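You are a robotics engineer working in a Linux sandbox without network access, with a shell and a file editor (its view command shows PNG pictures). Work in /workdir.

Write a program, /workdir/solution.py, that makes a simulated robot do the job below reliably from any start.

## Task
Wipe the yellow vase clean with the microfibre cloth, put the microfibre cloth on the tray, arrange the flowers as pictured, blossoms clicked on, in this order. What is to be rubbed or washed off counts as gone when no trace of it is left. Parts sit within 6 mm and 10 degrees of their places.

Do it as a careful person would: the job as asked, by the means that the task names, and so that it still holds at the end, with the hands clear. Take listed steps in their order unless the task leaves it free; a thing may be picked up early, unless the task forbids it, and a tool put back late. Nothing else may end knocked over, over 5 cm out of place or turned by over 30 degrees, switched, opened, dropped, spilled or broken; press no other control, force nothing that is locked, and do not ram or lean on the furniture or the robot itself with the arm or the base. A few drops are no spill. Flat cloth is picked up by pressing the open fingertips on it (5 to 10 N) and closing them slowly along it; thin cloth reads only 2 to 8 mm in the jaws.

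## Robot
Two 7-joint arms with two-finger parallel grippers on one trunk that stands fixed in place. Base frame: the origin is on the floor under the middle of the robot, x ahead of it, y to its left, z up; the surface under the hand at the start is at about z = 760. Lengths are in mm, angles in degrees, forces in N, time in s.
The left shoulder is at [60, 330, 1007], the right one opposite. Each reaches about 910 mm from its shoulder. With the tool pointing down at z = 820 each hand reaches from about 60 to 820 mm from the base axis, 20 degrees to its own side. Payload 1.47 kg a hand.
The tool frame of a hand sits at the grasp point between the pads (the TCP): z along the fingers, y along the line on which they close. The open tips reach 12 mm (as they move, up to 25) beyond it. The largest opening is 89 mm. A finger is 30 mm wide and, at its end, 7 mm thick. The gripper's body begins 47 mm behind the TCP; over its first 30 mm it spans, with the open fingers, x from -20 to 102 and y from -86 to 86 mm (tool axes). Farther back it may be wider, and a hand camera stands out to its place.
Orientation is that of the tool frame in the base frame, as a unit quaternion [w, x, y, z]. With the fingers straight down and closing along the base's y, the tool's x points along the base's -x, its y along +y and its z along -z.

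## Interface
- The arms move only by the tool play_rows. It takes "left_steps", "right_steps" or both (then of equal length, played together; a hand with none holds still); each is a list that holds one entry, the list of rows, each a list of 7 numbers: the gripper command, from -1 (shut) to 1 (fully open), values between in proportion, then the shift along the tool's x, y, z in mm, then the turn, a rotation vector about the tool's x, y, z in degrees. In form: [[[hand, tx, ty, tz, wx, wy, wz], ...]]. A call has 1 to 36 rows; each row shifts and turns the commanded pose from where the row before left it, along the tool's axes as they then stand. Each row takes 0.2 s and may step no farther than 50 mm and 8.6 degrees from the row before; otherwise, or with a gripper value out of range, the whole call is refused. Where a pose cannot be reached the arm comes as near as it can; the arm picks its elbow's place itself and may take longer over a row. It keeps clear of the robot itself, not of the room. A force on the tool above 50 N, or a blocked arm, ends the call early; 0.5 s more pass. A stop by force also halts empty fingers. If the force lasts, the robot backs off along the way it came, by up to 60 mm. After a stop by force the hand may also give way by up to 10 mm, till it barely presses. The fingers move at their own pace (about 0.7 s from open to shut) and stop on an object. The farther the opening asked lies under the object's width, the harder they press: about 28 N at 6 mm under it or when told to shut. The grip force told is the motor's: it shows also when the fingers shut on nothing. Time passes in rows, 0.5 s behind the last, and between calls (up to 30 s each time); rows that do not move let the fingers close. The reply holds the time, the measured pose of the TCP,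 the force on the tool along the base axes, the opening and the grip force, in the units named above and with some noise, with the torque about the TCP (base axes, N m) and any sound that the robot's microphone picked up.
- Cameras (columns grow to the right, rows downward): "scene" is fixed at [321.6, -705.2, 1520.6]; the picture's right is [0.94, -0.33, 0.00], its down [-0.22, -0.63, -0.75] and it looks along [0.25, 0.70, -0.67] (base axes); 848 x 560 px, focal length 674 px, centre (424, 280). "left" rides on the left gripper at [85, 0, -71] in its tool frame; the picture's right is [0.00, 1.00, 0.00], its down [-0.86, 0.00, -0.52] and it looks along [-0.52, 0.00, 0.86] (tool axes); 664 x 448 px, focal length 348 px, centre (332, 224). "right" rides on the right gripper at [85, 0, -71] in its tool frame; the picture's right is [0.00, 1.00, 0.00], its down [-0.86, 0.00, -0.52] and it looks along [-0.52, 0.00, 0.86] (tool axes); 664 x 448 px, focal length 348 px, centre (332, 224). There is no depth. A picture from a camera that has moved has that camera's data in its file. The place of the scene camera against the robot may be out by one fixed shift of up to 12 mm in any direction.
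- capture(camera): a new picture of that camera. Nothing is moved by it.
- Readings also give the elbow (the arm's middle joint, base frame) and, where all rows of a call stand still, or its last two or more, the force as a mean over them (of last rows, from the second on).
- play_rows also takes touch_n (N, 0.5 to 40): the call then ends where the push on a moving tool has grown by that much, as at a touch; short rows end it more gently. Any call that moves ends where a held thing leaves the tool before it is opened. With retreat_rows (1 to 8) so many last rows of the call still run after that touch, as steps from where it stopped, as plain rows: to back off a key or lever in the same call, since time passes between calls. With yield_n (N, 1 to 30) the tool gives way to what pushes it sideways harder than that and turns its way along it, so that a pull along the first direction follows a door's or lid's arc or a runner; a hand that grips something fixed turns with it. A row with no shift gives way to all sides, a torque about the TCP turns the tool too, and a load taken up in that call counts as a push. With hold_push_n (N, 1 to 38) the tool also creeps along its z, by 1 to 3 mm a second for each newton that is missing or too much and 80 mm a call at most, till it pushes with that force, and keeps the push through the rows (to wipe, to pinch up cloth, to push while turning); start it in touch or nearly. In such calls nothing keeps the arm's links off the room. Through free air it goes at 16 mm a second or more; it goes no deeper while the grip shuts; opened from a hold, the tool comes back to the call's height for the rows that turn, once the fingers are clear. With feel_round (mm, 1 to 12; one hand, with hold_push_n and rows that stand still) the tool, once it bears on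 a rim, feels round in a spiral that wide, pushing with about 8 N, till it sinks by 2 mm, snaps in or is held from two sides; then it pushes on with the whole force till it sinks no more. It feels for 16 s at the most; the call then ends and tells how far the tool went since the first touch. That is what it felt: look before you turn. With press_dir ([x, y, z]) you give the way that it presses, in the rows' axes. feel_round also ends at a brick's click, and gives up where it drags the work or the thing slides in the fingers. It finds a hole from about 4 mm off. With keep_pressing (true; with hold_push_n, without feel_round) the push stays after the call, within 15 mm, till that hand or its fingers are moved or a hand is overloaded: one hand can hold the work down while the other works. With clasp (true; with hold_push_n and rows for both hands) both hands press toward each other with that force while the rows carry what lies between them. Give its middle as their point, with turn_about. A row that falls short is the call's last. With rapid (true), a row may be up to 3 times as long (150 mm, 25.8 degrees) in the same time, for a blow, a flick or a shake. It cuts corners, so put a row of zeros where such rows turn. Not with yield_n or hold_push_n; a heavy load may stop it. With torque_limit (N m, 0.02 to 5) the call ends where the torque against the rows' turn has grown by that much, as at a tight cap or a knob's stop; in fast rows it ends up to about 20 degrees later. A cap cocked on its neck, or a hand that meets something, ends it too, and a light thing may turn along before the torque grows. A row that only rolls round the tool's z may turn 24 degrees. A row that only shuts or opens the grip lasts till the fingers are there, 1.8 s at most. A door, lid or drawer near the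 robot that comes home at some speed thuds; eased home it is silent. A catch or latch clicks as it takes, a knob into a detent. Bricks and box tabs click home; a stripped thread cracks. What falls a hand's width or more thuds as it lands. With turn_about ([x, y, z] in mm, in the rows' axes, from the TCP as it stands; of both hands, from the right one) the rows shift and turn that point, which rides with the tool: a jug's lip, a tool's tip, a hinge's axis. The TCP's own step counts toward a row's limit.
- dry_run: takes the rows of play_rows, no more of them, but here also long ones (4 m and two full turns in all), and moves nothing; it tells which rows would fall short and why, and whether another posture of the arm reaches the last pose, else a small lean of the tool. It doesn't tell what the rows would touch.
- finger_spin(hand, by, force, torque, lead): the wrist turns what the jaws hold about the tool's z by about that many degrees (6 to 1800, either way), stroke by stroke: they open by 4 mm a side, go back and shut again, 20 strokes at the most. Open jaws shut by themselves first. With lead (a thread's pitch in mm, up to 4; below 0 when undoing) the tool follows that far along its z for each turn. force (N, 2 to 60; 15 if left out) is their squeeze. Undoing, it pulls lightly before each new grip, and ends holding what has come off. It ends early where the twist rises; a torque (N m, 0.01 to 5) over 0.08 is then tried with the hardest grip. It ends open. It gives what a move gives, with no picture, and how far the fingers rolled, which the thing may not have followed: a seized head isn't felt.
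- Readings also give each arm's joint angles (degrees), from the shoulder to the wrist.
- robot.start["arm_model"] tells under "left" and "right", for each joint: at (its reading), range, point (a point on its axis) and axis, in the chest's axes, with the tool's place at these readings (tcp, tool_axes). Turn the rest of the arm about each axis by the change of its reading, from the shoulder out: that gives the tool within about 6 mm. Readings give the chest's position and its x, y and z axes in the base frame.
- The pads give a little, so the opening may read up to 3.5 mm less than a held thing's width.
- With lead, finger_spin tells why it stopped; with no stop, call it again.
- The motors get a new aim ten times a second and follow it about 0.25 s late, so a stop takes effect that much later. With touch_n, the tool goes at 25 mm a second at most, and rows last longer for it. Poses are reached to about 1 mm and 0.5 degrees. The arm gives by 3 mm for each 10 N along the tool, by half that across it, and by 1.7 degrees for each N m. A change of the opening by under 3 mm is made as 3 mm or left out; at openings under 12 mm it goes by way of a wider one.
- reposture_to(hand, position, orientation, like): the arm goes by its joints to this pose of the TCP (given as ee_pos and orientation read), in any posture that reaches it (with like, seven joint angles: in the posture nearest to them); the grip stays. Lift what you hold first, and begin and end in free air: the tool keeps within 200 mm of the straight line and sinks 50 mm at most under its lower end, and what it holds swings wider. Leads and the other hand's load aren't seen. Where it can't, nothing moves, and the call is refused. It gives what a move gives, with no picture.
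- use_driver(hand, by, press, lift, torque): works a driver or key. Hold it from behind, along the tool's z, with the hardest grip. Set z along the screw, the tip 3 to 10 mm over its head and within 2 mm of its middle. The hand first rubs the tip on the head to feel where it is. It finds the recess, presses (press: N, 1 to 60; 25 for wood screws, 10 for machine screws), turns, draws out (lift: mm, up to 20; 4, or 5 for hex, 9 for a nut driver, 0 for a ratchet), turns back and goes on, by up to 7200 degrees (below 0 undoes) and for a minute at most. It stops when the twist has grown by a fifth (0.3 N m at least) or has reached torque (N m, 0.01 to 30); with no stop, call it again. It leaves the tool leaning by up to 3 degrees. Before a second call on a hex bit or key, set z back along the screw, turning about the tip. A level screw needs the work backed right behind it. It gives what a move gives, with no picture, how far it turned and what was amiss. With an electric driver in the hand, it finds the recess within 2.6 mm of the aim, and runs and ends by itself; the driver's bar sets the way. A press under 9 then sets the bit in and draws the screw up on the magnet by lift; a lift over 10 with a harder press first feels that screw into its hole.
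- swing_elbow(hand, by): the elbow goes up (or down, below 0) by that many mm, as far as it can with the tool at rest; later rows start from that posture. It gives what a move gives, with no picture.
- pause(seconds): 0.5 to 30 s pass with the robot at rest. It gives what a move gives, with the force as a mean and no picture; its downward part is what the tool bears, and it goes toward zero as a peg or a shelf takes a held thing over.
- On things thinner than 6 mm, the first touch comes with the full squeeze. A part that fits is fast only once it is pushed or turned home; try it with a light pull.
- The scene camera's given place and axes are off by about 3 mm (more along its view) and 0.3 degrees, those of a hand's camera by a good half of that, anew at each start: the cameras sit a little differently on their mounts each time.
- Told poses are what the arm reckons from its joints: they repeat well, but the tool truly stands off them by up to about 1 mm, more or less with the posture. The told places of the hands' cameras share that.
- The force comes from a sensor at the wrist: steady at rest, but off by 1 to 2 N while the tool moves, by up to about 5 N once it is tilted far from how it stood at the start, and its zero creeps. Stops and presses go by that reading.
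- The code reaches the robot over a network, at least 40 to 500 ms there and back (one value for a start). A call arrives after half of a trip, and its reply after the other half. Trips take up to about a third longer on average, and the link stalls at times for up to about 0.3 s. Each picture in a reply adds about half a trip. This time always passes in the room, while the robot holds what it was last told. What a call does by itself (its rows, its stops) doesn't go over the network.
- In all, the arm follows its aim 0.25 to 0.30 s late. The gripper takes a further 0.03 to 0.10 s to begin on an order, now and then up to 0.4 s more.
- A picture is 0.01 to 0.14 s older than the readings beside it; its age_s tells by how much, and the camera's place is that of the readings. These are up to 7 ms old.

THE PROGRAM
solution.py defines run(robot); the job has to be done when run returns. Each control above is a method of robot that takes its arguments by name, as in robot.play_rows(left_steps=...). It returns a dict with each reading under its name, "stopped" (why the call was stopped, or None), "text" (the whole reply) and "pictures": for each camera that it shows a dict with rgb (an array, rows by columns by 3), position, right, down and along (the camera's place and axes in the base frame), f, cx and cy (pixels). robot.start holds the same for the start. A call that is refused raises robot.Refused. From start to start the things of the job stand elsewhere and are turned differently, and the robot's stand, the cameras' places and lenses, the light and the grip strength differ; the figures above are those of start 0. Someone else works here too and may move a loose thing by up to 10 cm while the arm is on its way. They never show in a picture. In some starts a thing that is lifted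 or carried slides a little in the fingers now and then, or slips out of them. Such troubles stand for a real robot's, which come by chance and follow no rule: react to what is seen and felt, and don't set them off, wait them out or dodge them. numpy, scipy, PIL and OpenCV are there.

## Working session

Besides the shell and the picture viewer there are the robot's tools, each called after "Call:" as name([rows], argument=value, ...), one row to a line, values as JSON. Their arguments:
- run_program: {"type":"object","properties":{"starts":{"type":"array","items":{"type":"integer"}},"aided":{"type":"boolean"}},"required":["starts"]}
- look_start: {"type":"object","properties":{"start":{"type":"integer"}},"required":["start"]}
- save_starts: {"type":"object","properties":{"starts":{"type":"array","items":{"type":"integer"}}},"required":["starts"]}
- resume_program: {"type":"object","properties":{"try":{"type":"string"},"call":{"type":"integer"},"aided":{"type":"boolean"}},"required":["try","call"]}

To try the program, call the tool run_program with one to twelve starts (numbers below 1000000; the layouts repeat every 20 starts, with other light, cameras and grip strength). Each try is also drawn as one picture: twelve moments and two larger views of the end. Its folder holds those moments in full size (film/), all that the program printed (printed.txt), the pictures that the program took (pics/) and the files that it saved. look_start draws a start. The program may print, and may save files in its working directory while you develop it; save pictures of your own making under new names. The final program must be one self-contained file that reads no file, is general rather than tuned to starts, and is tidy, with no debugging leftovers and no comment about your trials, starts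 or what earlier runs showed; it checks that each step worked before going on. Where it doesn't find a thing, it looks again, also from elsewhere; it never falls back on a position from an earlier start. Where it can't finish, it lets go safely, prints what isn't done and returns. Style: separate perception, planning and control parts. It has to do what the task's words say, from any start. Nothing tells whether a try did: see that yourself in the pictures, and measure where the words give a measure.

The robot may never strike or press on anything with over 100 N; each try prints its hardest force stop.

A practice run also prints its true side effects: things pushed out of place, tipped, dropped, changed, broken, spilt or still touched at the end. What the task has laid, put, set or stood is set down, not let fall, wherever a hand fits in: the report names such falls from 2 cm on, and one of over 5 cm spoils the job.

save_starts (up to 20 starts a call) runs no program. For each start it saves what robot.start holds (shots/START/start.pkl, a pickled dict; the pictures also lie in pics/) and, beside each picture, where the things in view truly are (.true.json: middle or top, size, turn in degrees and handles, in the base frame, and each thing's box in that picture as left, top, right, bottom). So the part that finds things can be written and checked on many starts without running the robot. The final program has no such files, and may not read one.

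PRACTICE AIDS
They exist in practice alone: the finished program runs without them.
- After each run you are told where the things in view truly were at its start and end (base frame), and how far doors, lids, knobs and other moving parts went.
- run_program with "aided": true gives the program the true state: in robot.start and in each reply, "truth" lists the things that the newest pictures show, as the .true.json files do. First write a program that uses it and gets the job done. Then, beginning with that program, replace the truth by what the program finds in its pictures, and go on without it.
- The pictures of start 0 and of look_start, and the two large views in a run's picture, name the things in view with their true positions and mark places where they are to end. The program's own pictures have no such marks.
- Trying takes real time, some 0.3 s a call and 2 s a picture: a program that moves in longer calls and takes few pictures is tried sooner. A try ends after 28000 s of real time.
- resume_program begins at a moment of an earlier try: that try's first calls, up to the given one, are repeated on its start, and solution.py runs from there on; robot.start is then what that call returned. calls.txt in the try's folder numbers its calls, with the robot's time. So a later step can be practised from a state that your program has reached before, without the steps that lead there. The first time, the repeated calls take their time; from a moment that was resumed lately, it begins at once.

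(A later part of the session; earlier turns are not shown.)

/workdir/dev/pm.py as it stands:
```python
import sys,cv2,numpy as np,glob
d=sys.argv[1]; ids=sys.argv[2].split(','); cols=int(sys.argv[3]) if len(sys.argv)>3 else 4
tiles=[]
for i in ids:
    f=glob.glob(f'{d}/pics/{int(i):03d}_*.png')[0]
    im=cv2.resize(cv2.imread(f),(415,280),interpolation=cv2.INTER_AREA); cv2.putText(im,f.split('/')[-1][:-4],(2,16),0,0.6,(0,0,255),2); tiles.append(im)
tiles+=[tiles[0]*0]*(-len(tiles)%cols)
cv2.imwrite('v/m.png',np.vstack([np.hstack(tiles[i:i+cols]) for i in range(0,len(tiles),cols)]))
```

View /workdir/v/stain.png

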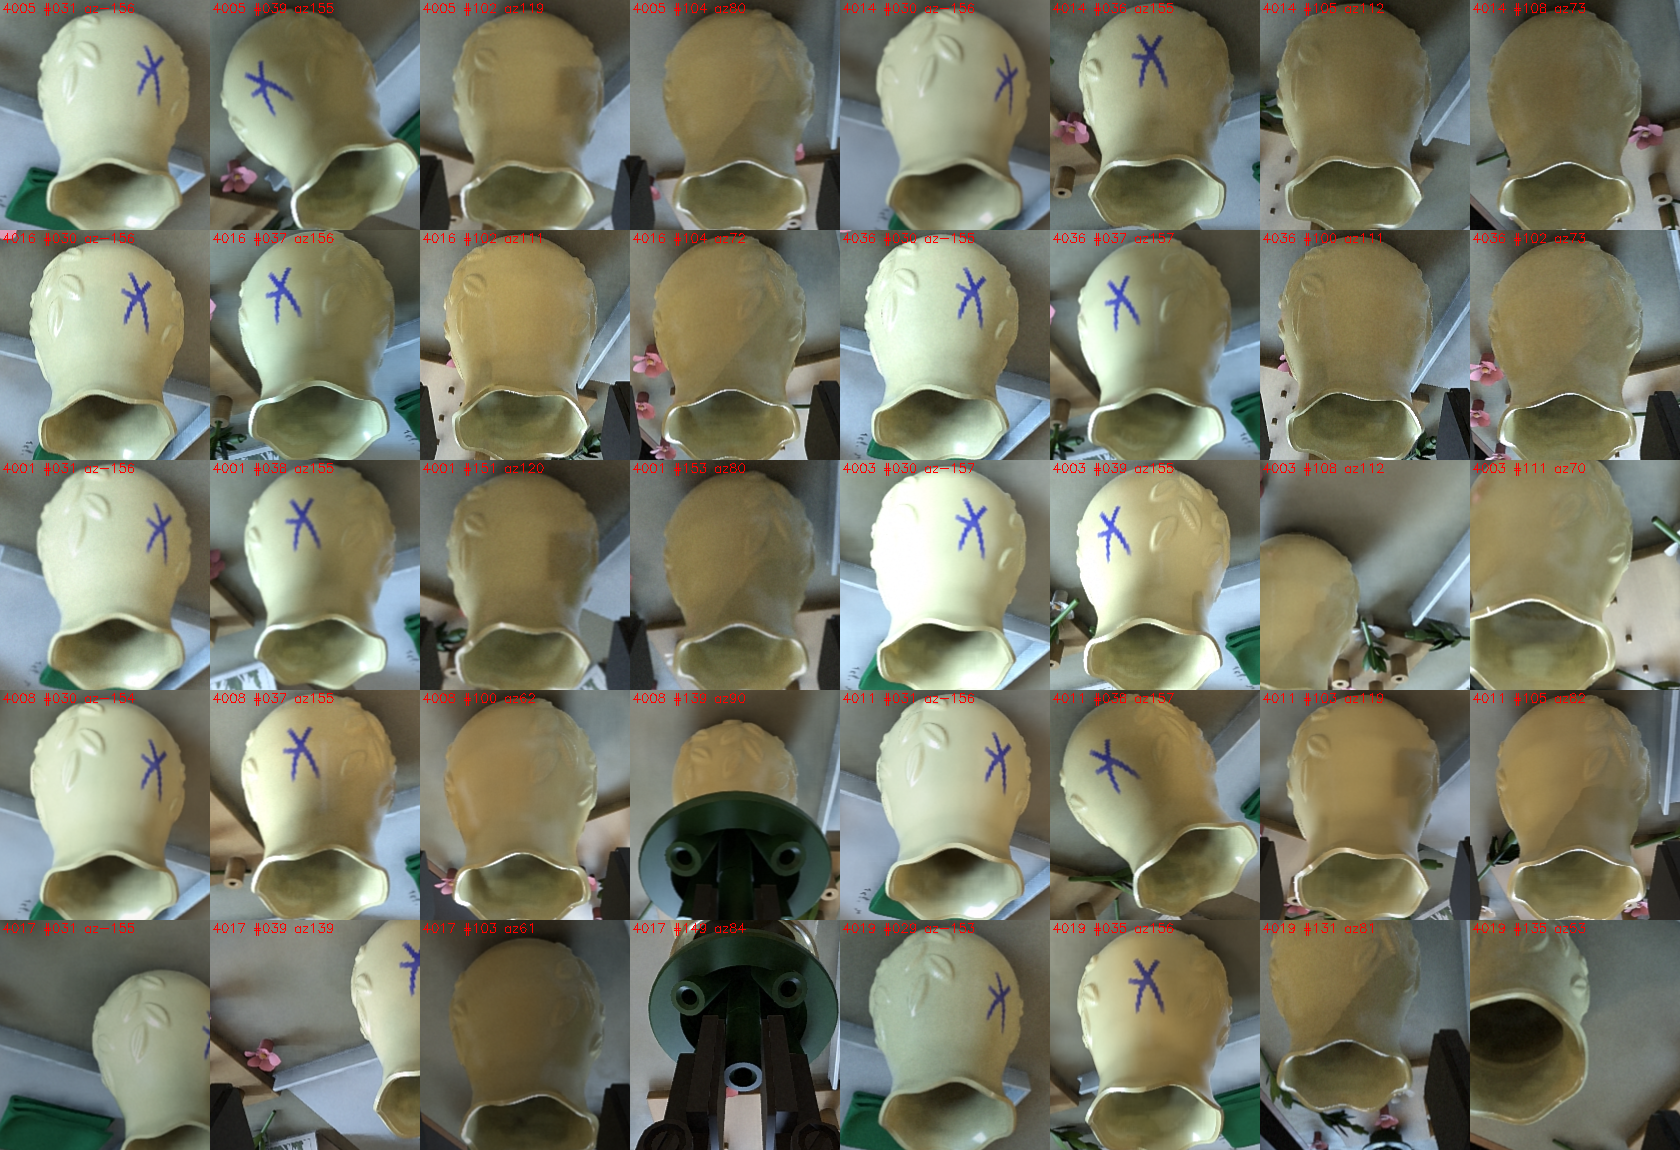

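View /workdir/v/end.png

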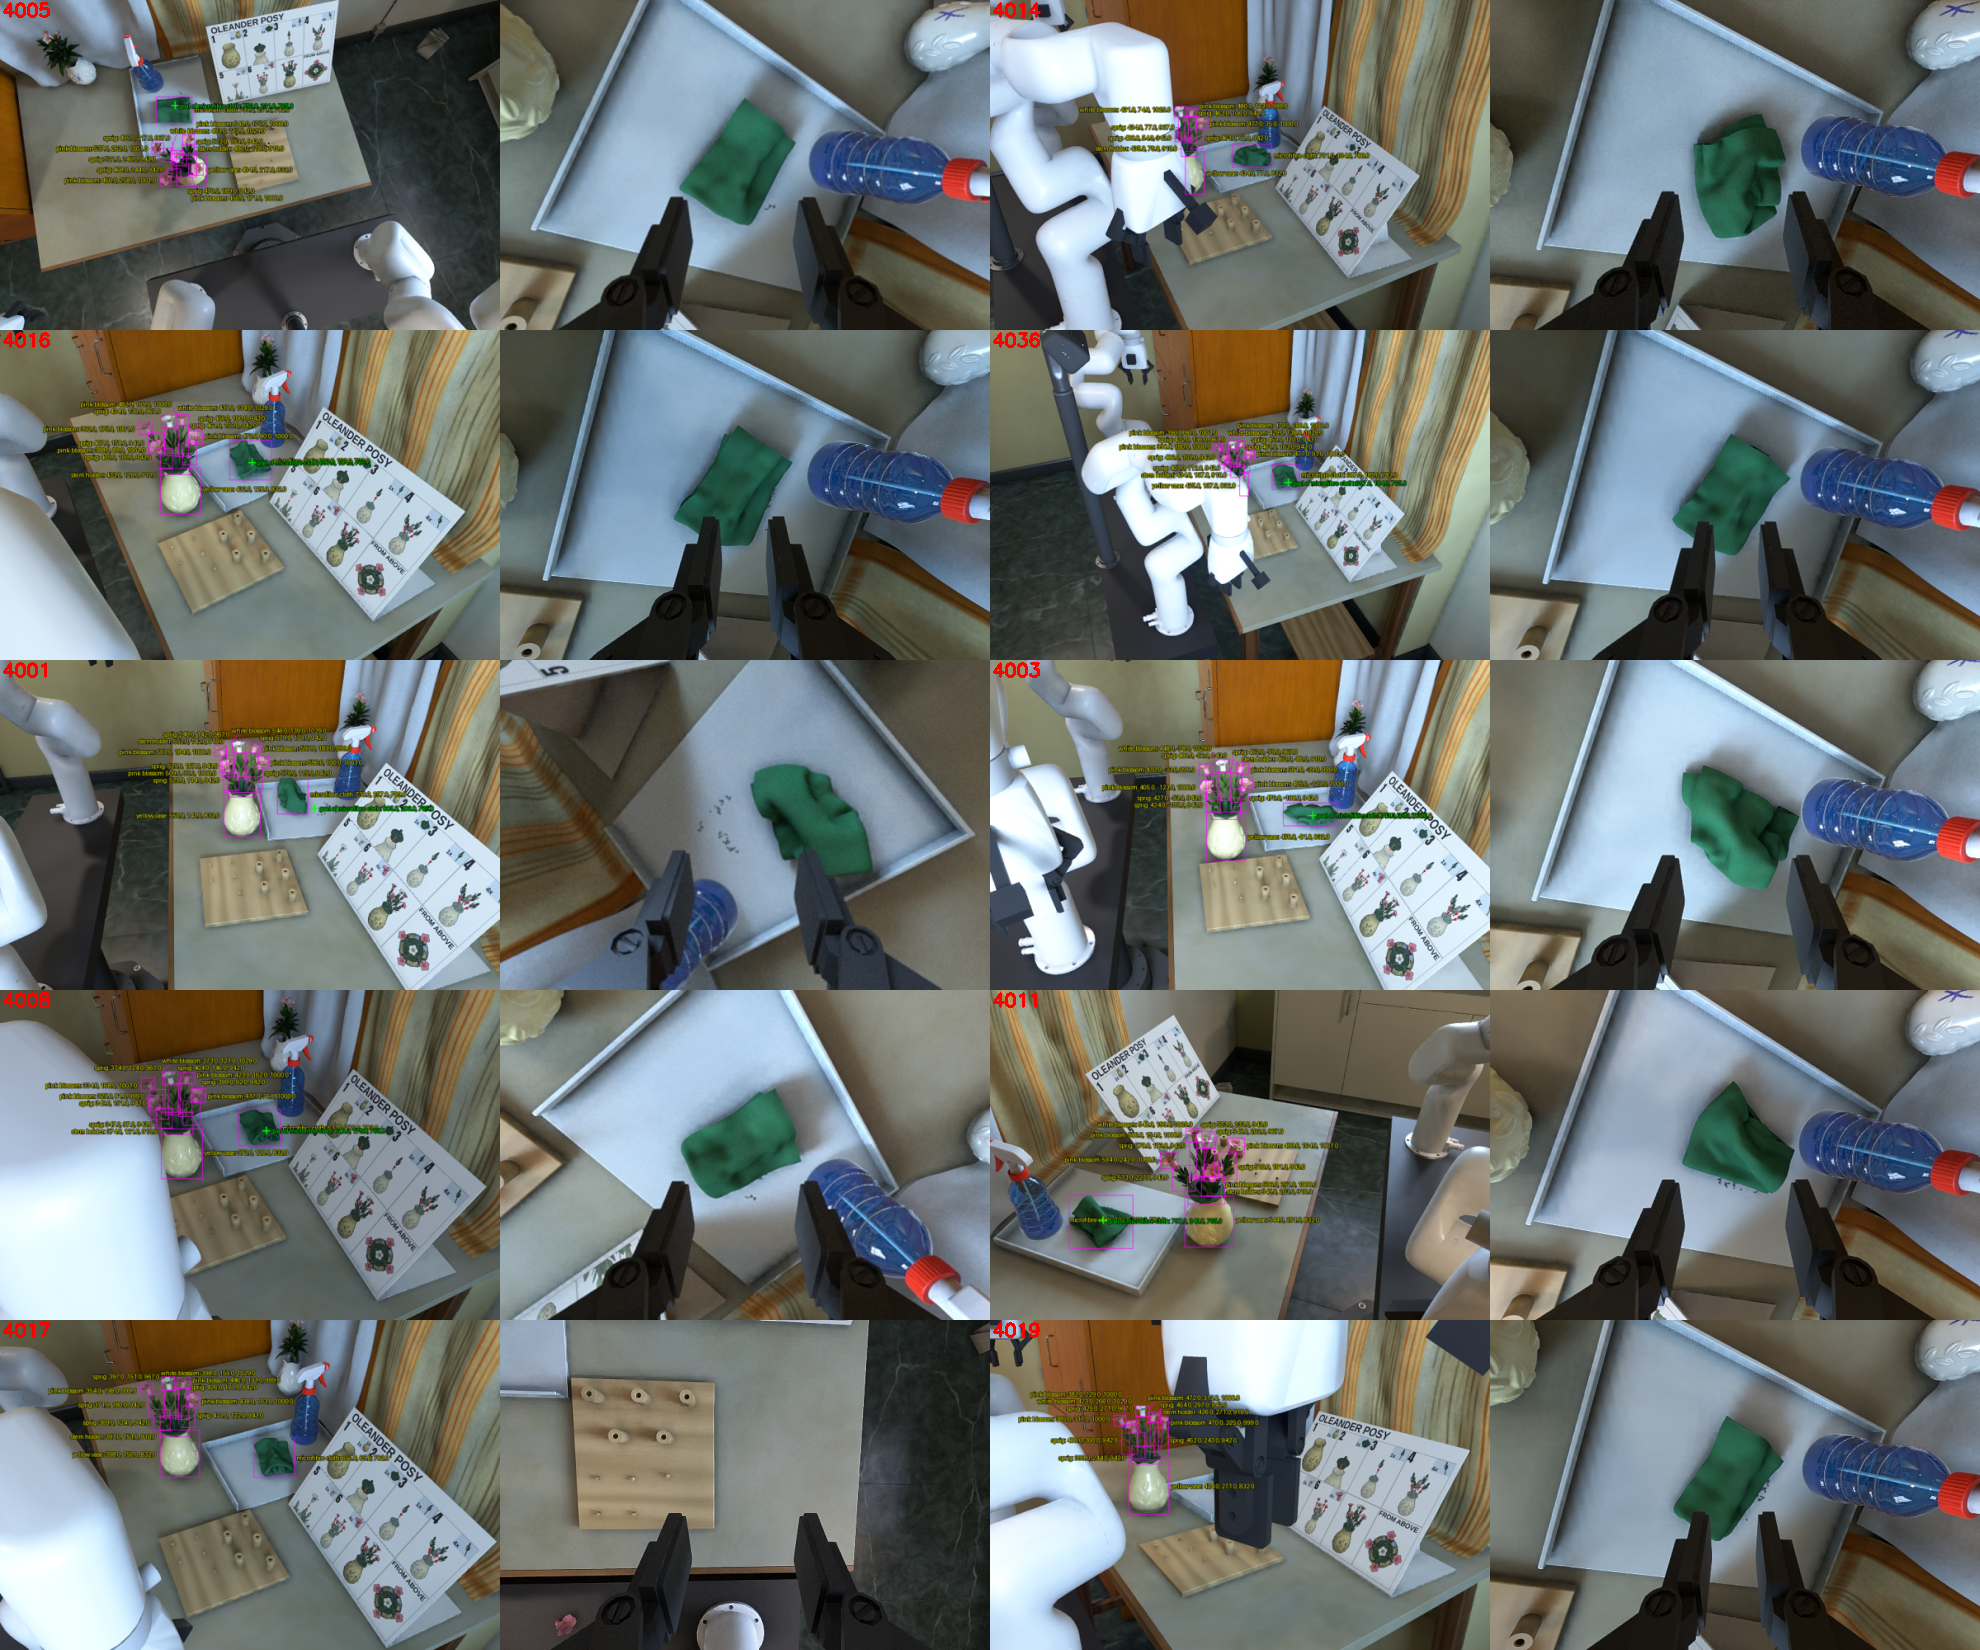

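```bash
cd /workdir; ls runs/035_start4003/pics | grep png | awk -F_ '$1>95 && $1<140' | tr '\n' ' '; python dev/pm.py runs/035_start4003 $(ls runs/035_start4003/pics | grep png | awk -F_ '$1>100 && $1<130 {print $1+0}' | sort -n | head -4 | paste -sd,); cp v/m.png v/a.png;  python dev/pm.py runs/035_start4017 $(ls runs/035_start4017/pics | grep png | awk -F_ '$1>760 {print $1+0}' | sort -n | head -24 | paste -sd,); python -c "
import cv2,numpy as np; cv2.imwrite('v/m.png',np.vstack([cv2.imread('v/a.png'),cv2.imread('v/m.png')]))"
```

```text
108_right.png 111_right.png 114_right.png 123_right.png 128_right.png 130_right.png 132_right.png 134_right.png 
```

View /workdir/v/m.png

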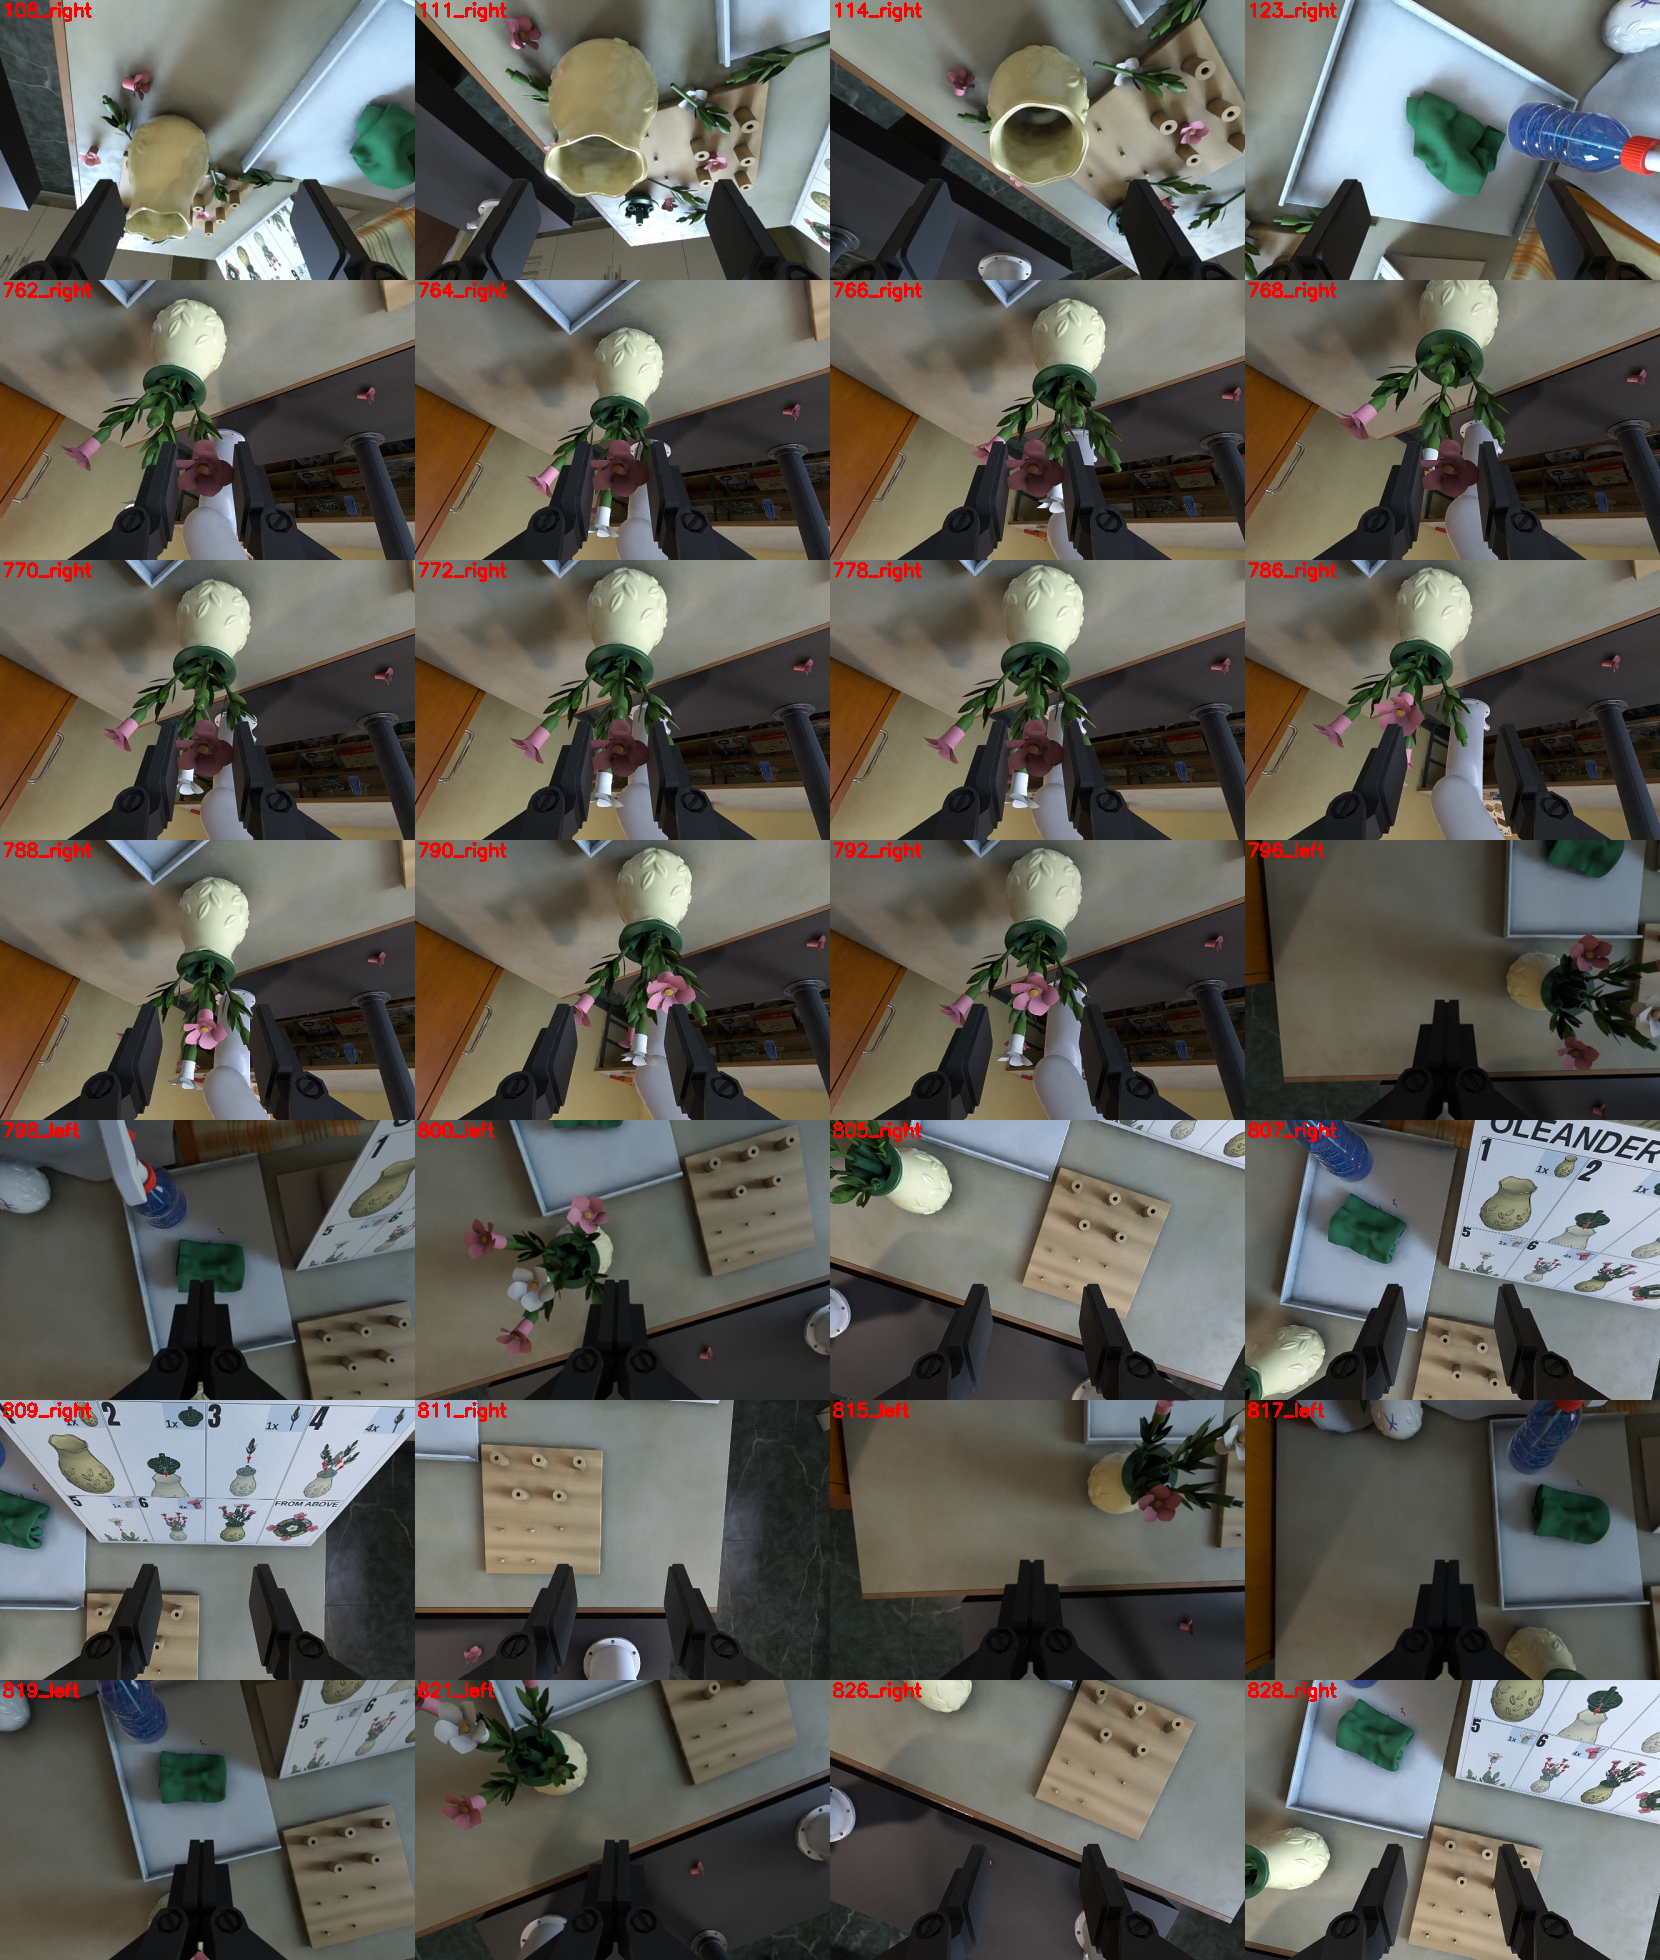

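```bash
cd /workdir; python dev/pm.py runs/035_start4017 580,586,596,602,604,608,614,619,628,630,632,634,644,646,648,650,653,657,663,669; cmp solution.py solution_final.py && echo same
```

```text
same
```

View /workdir/v/m.png

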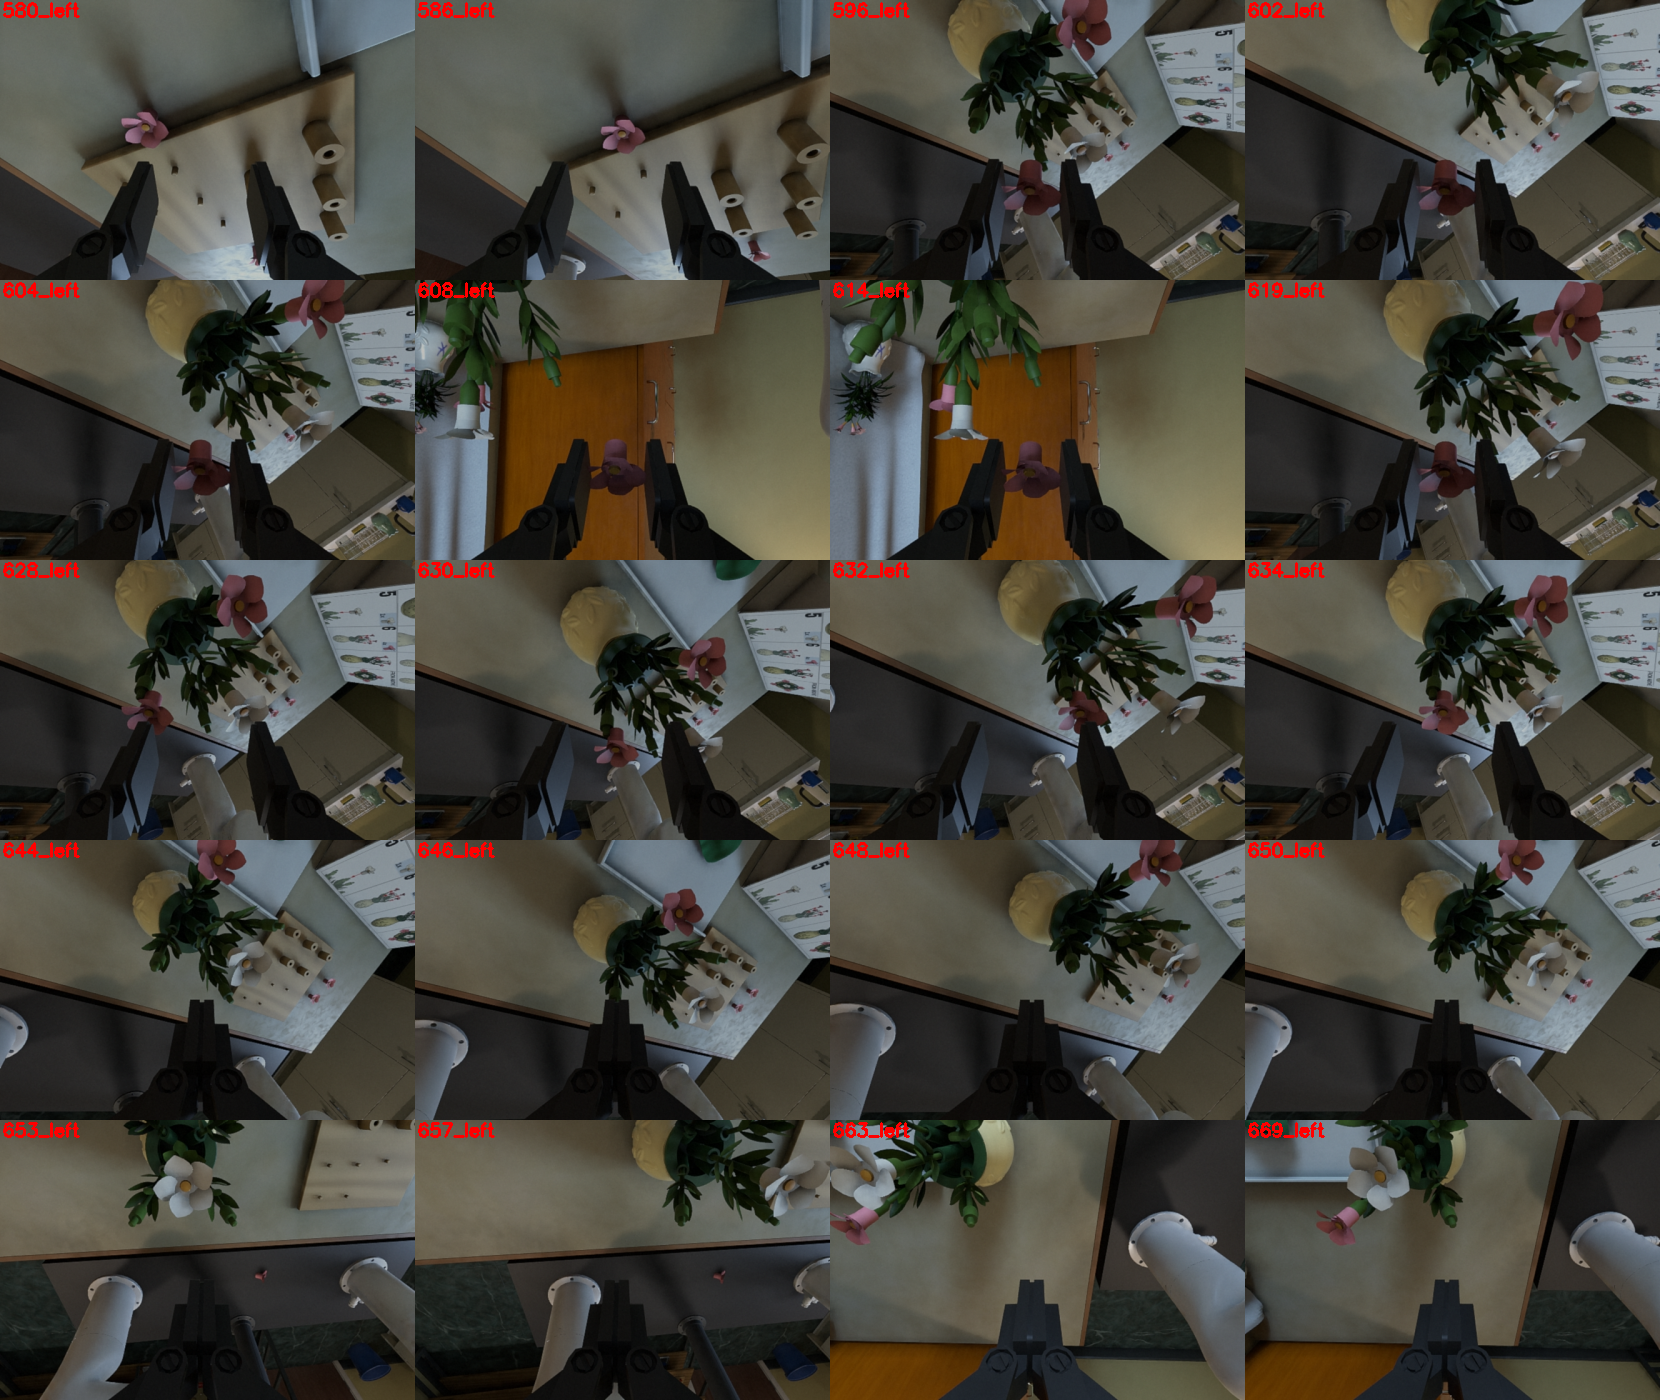

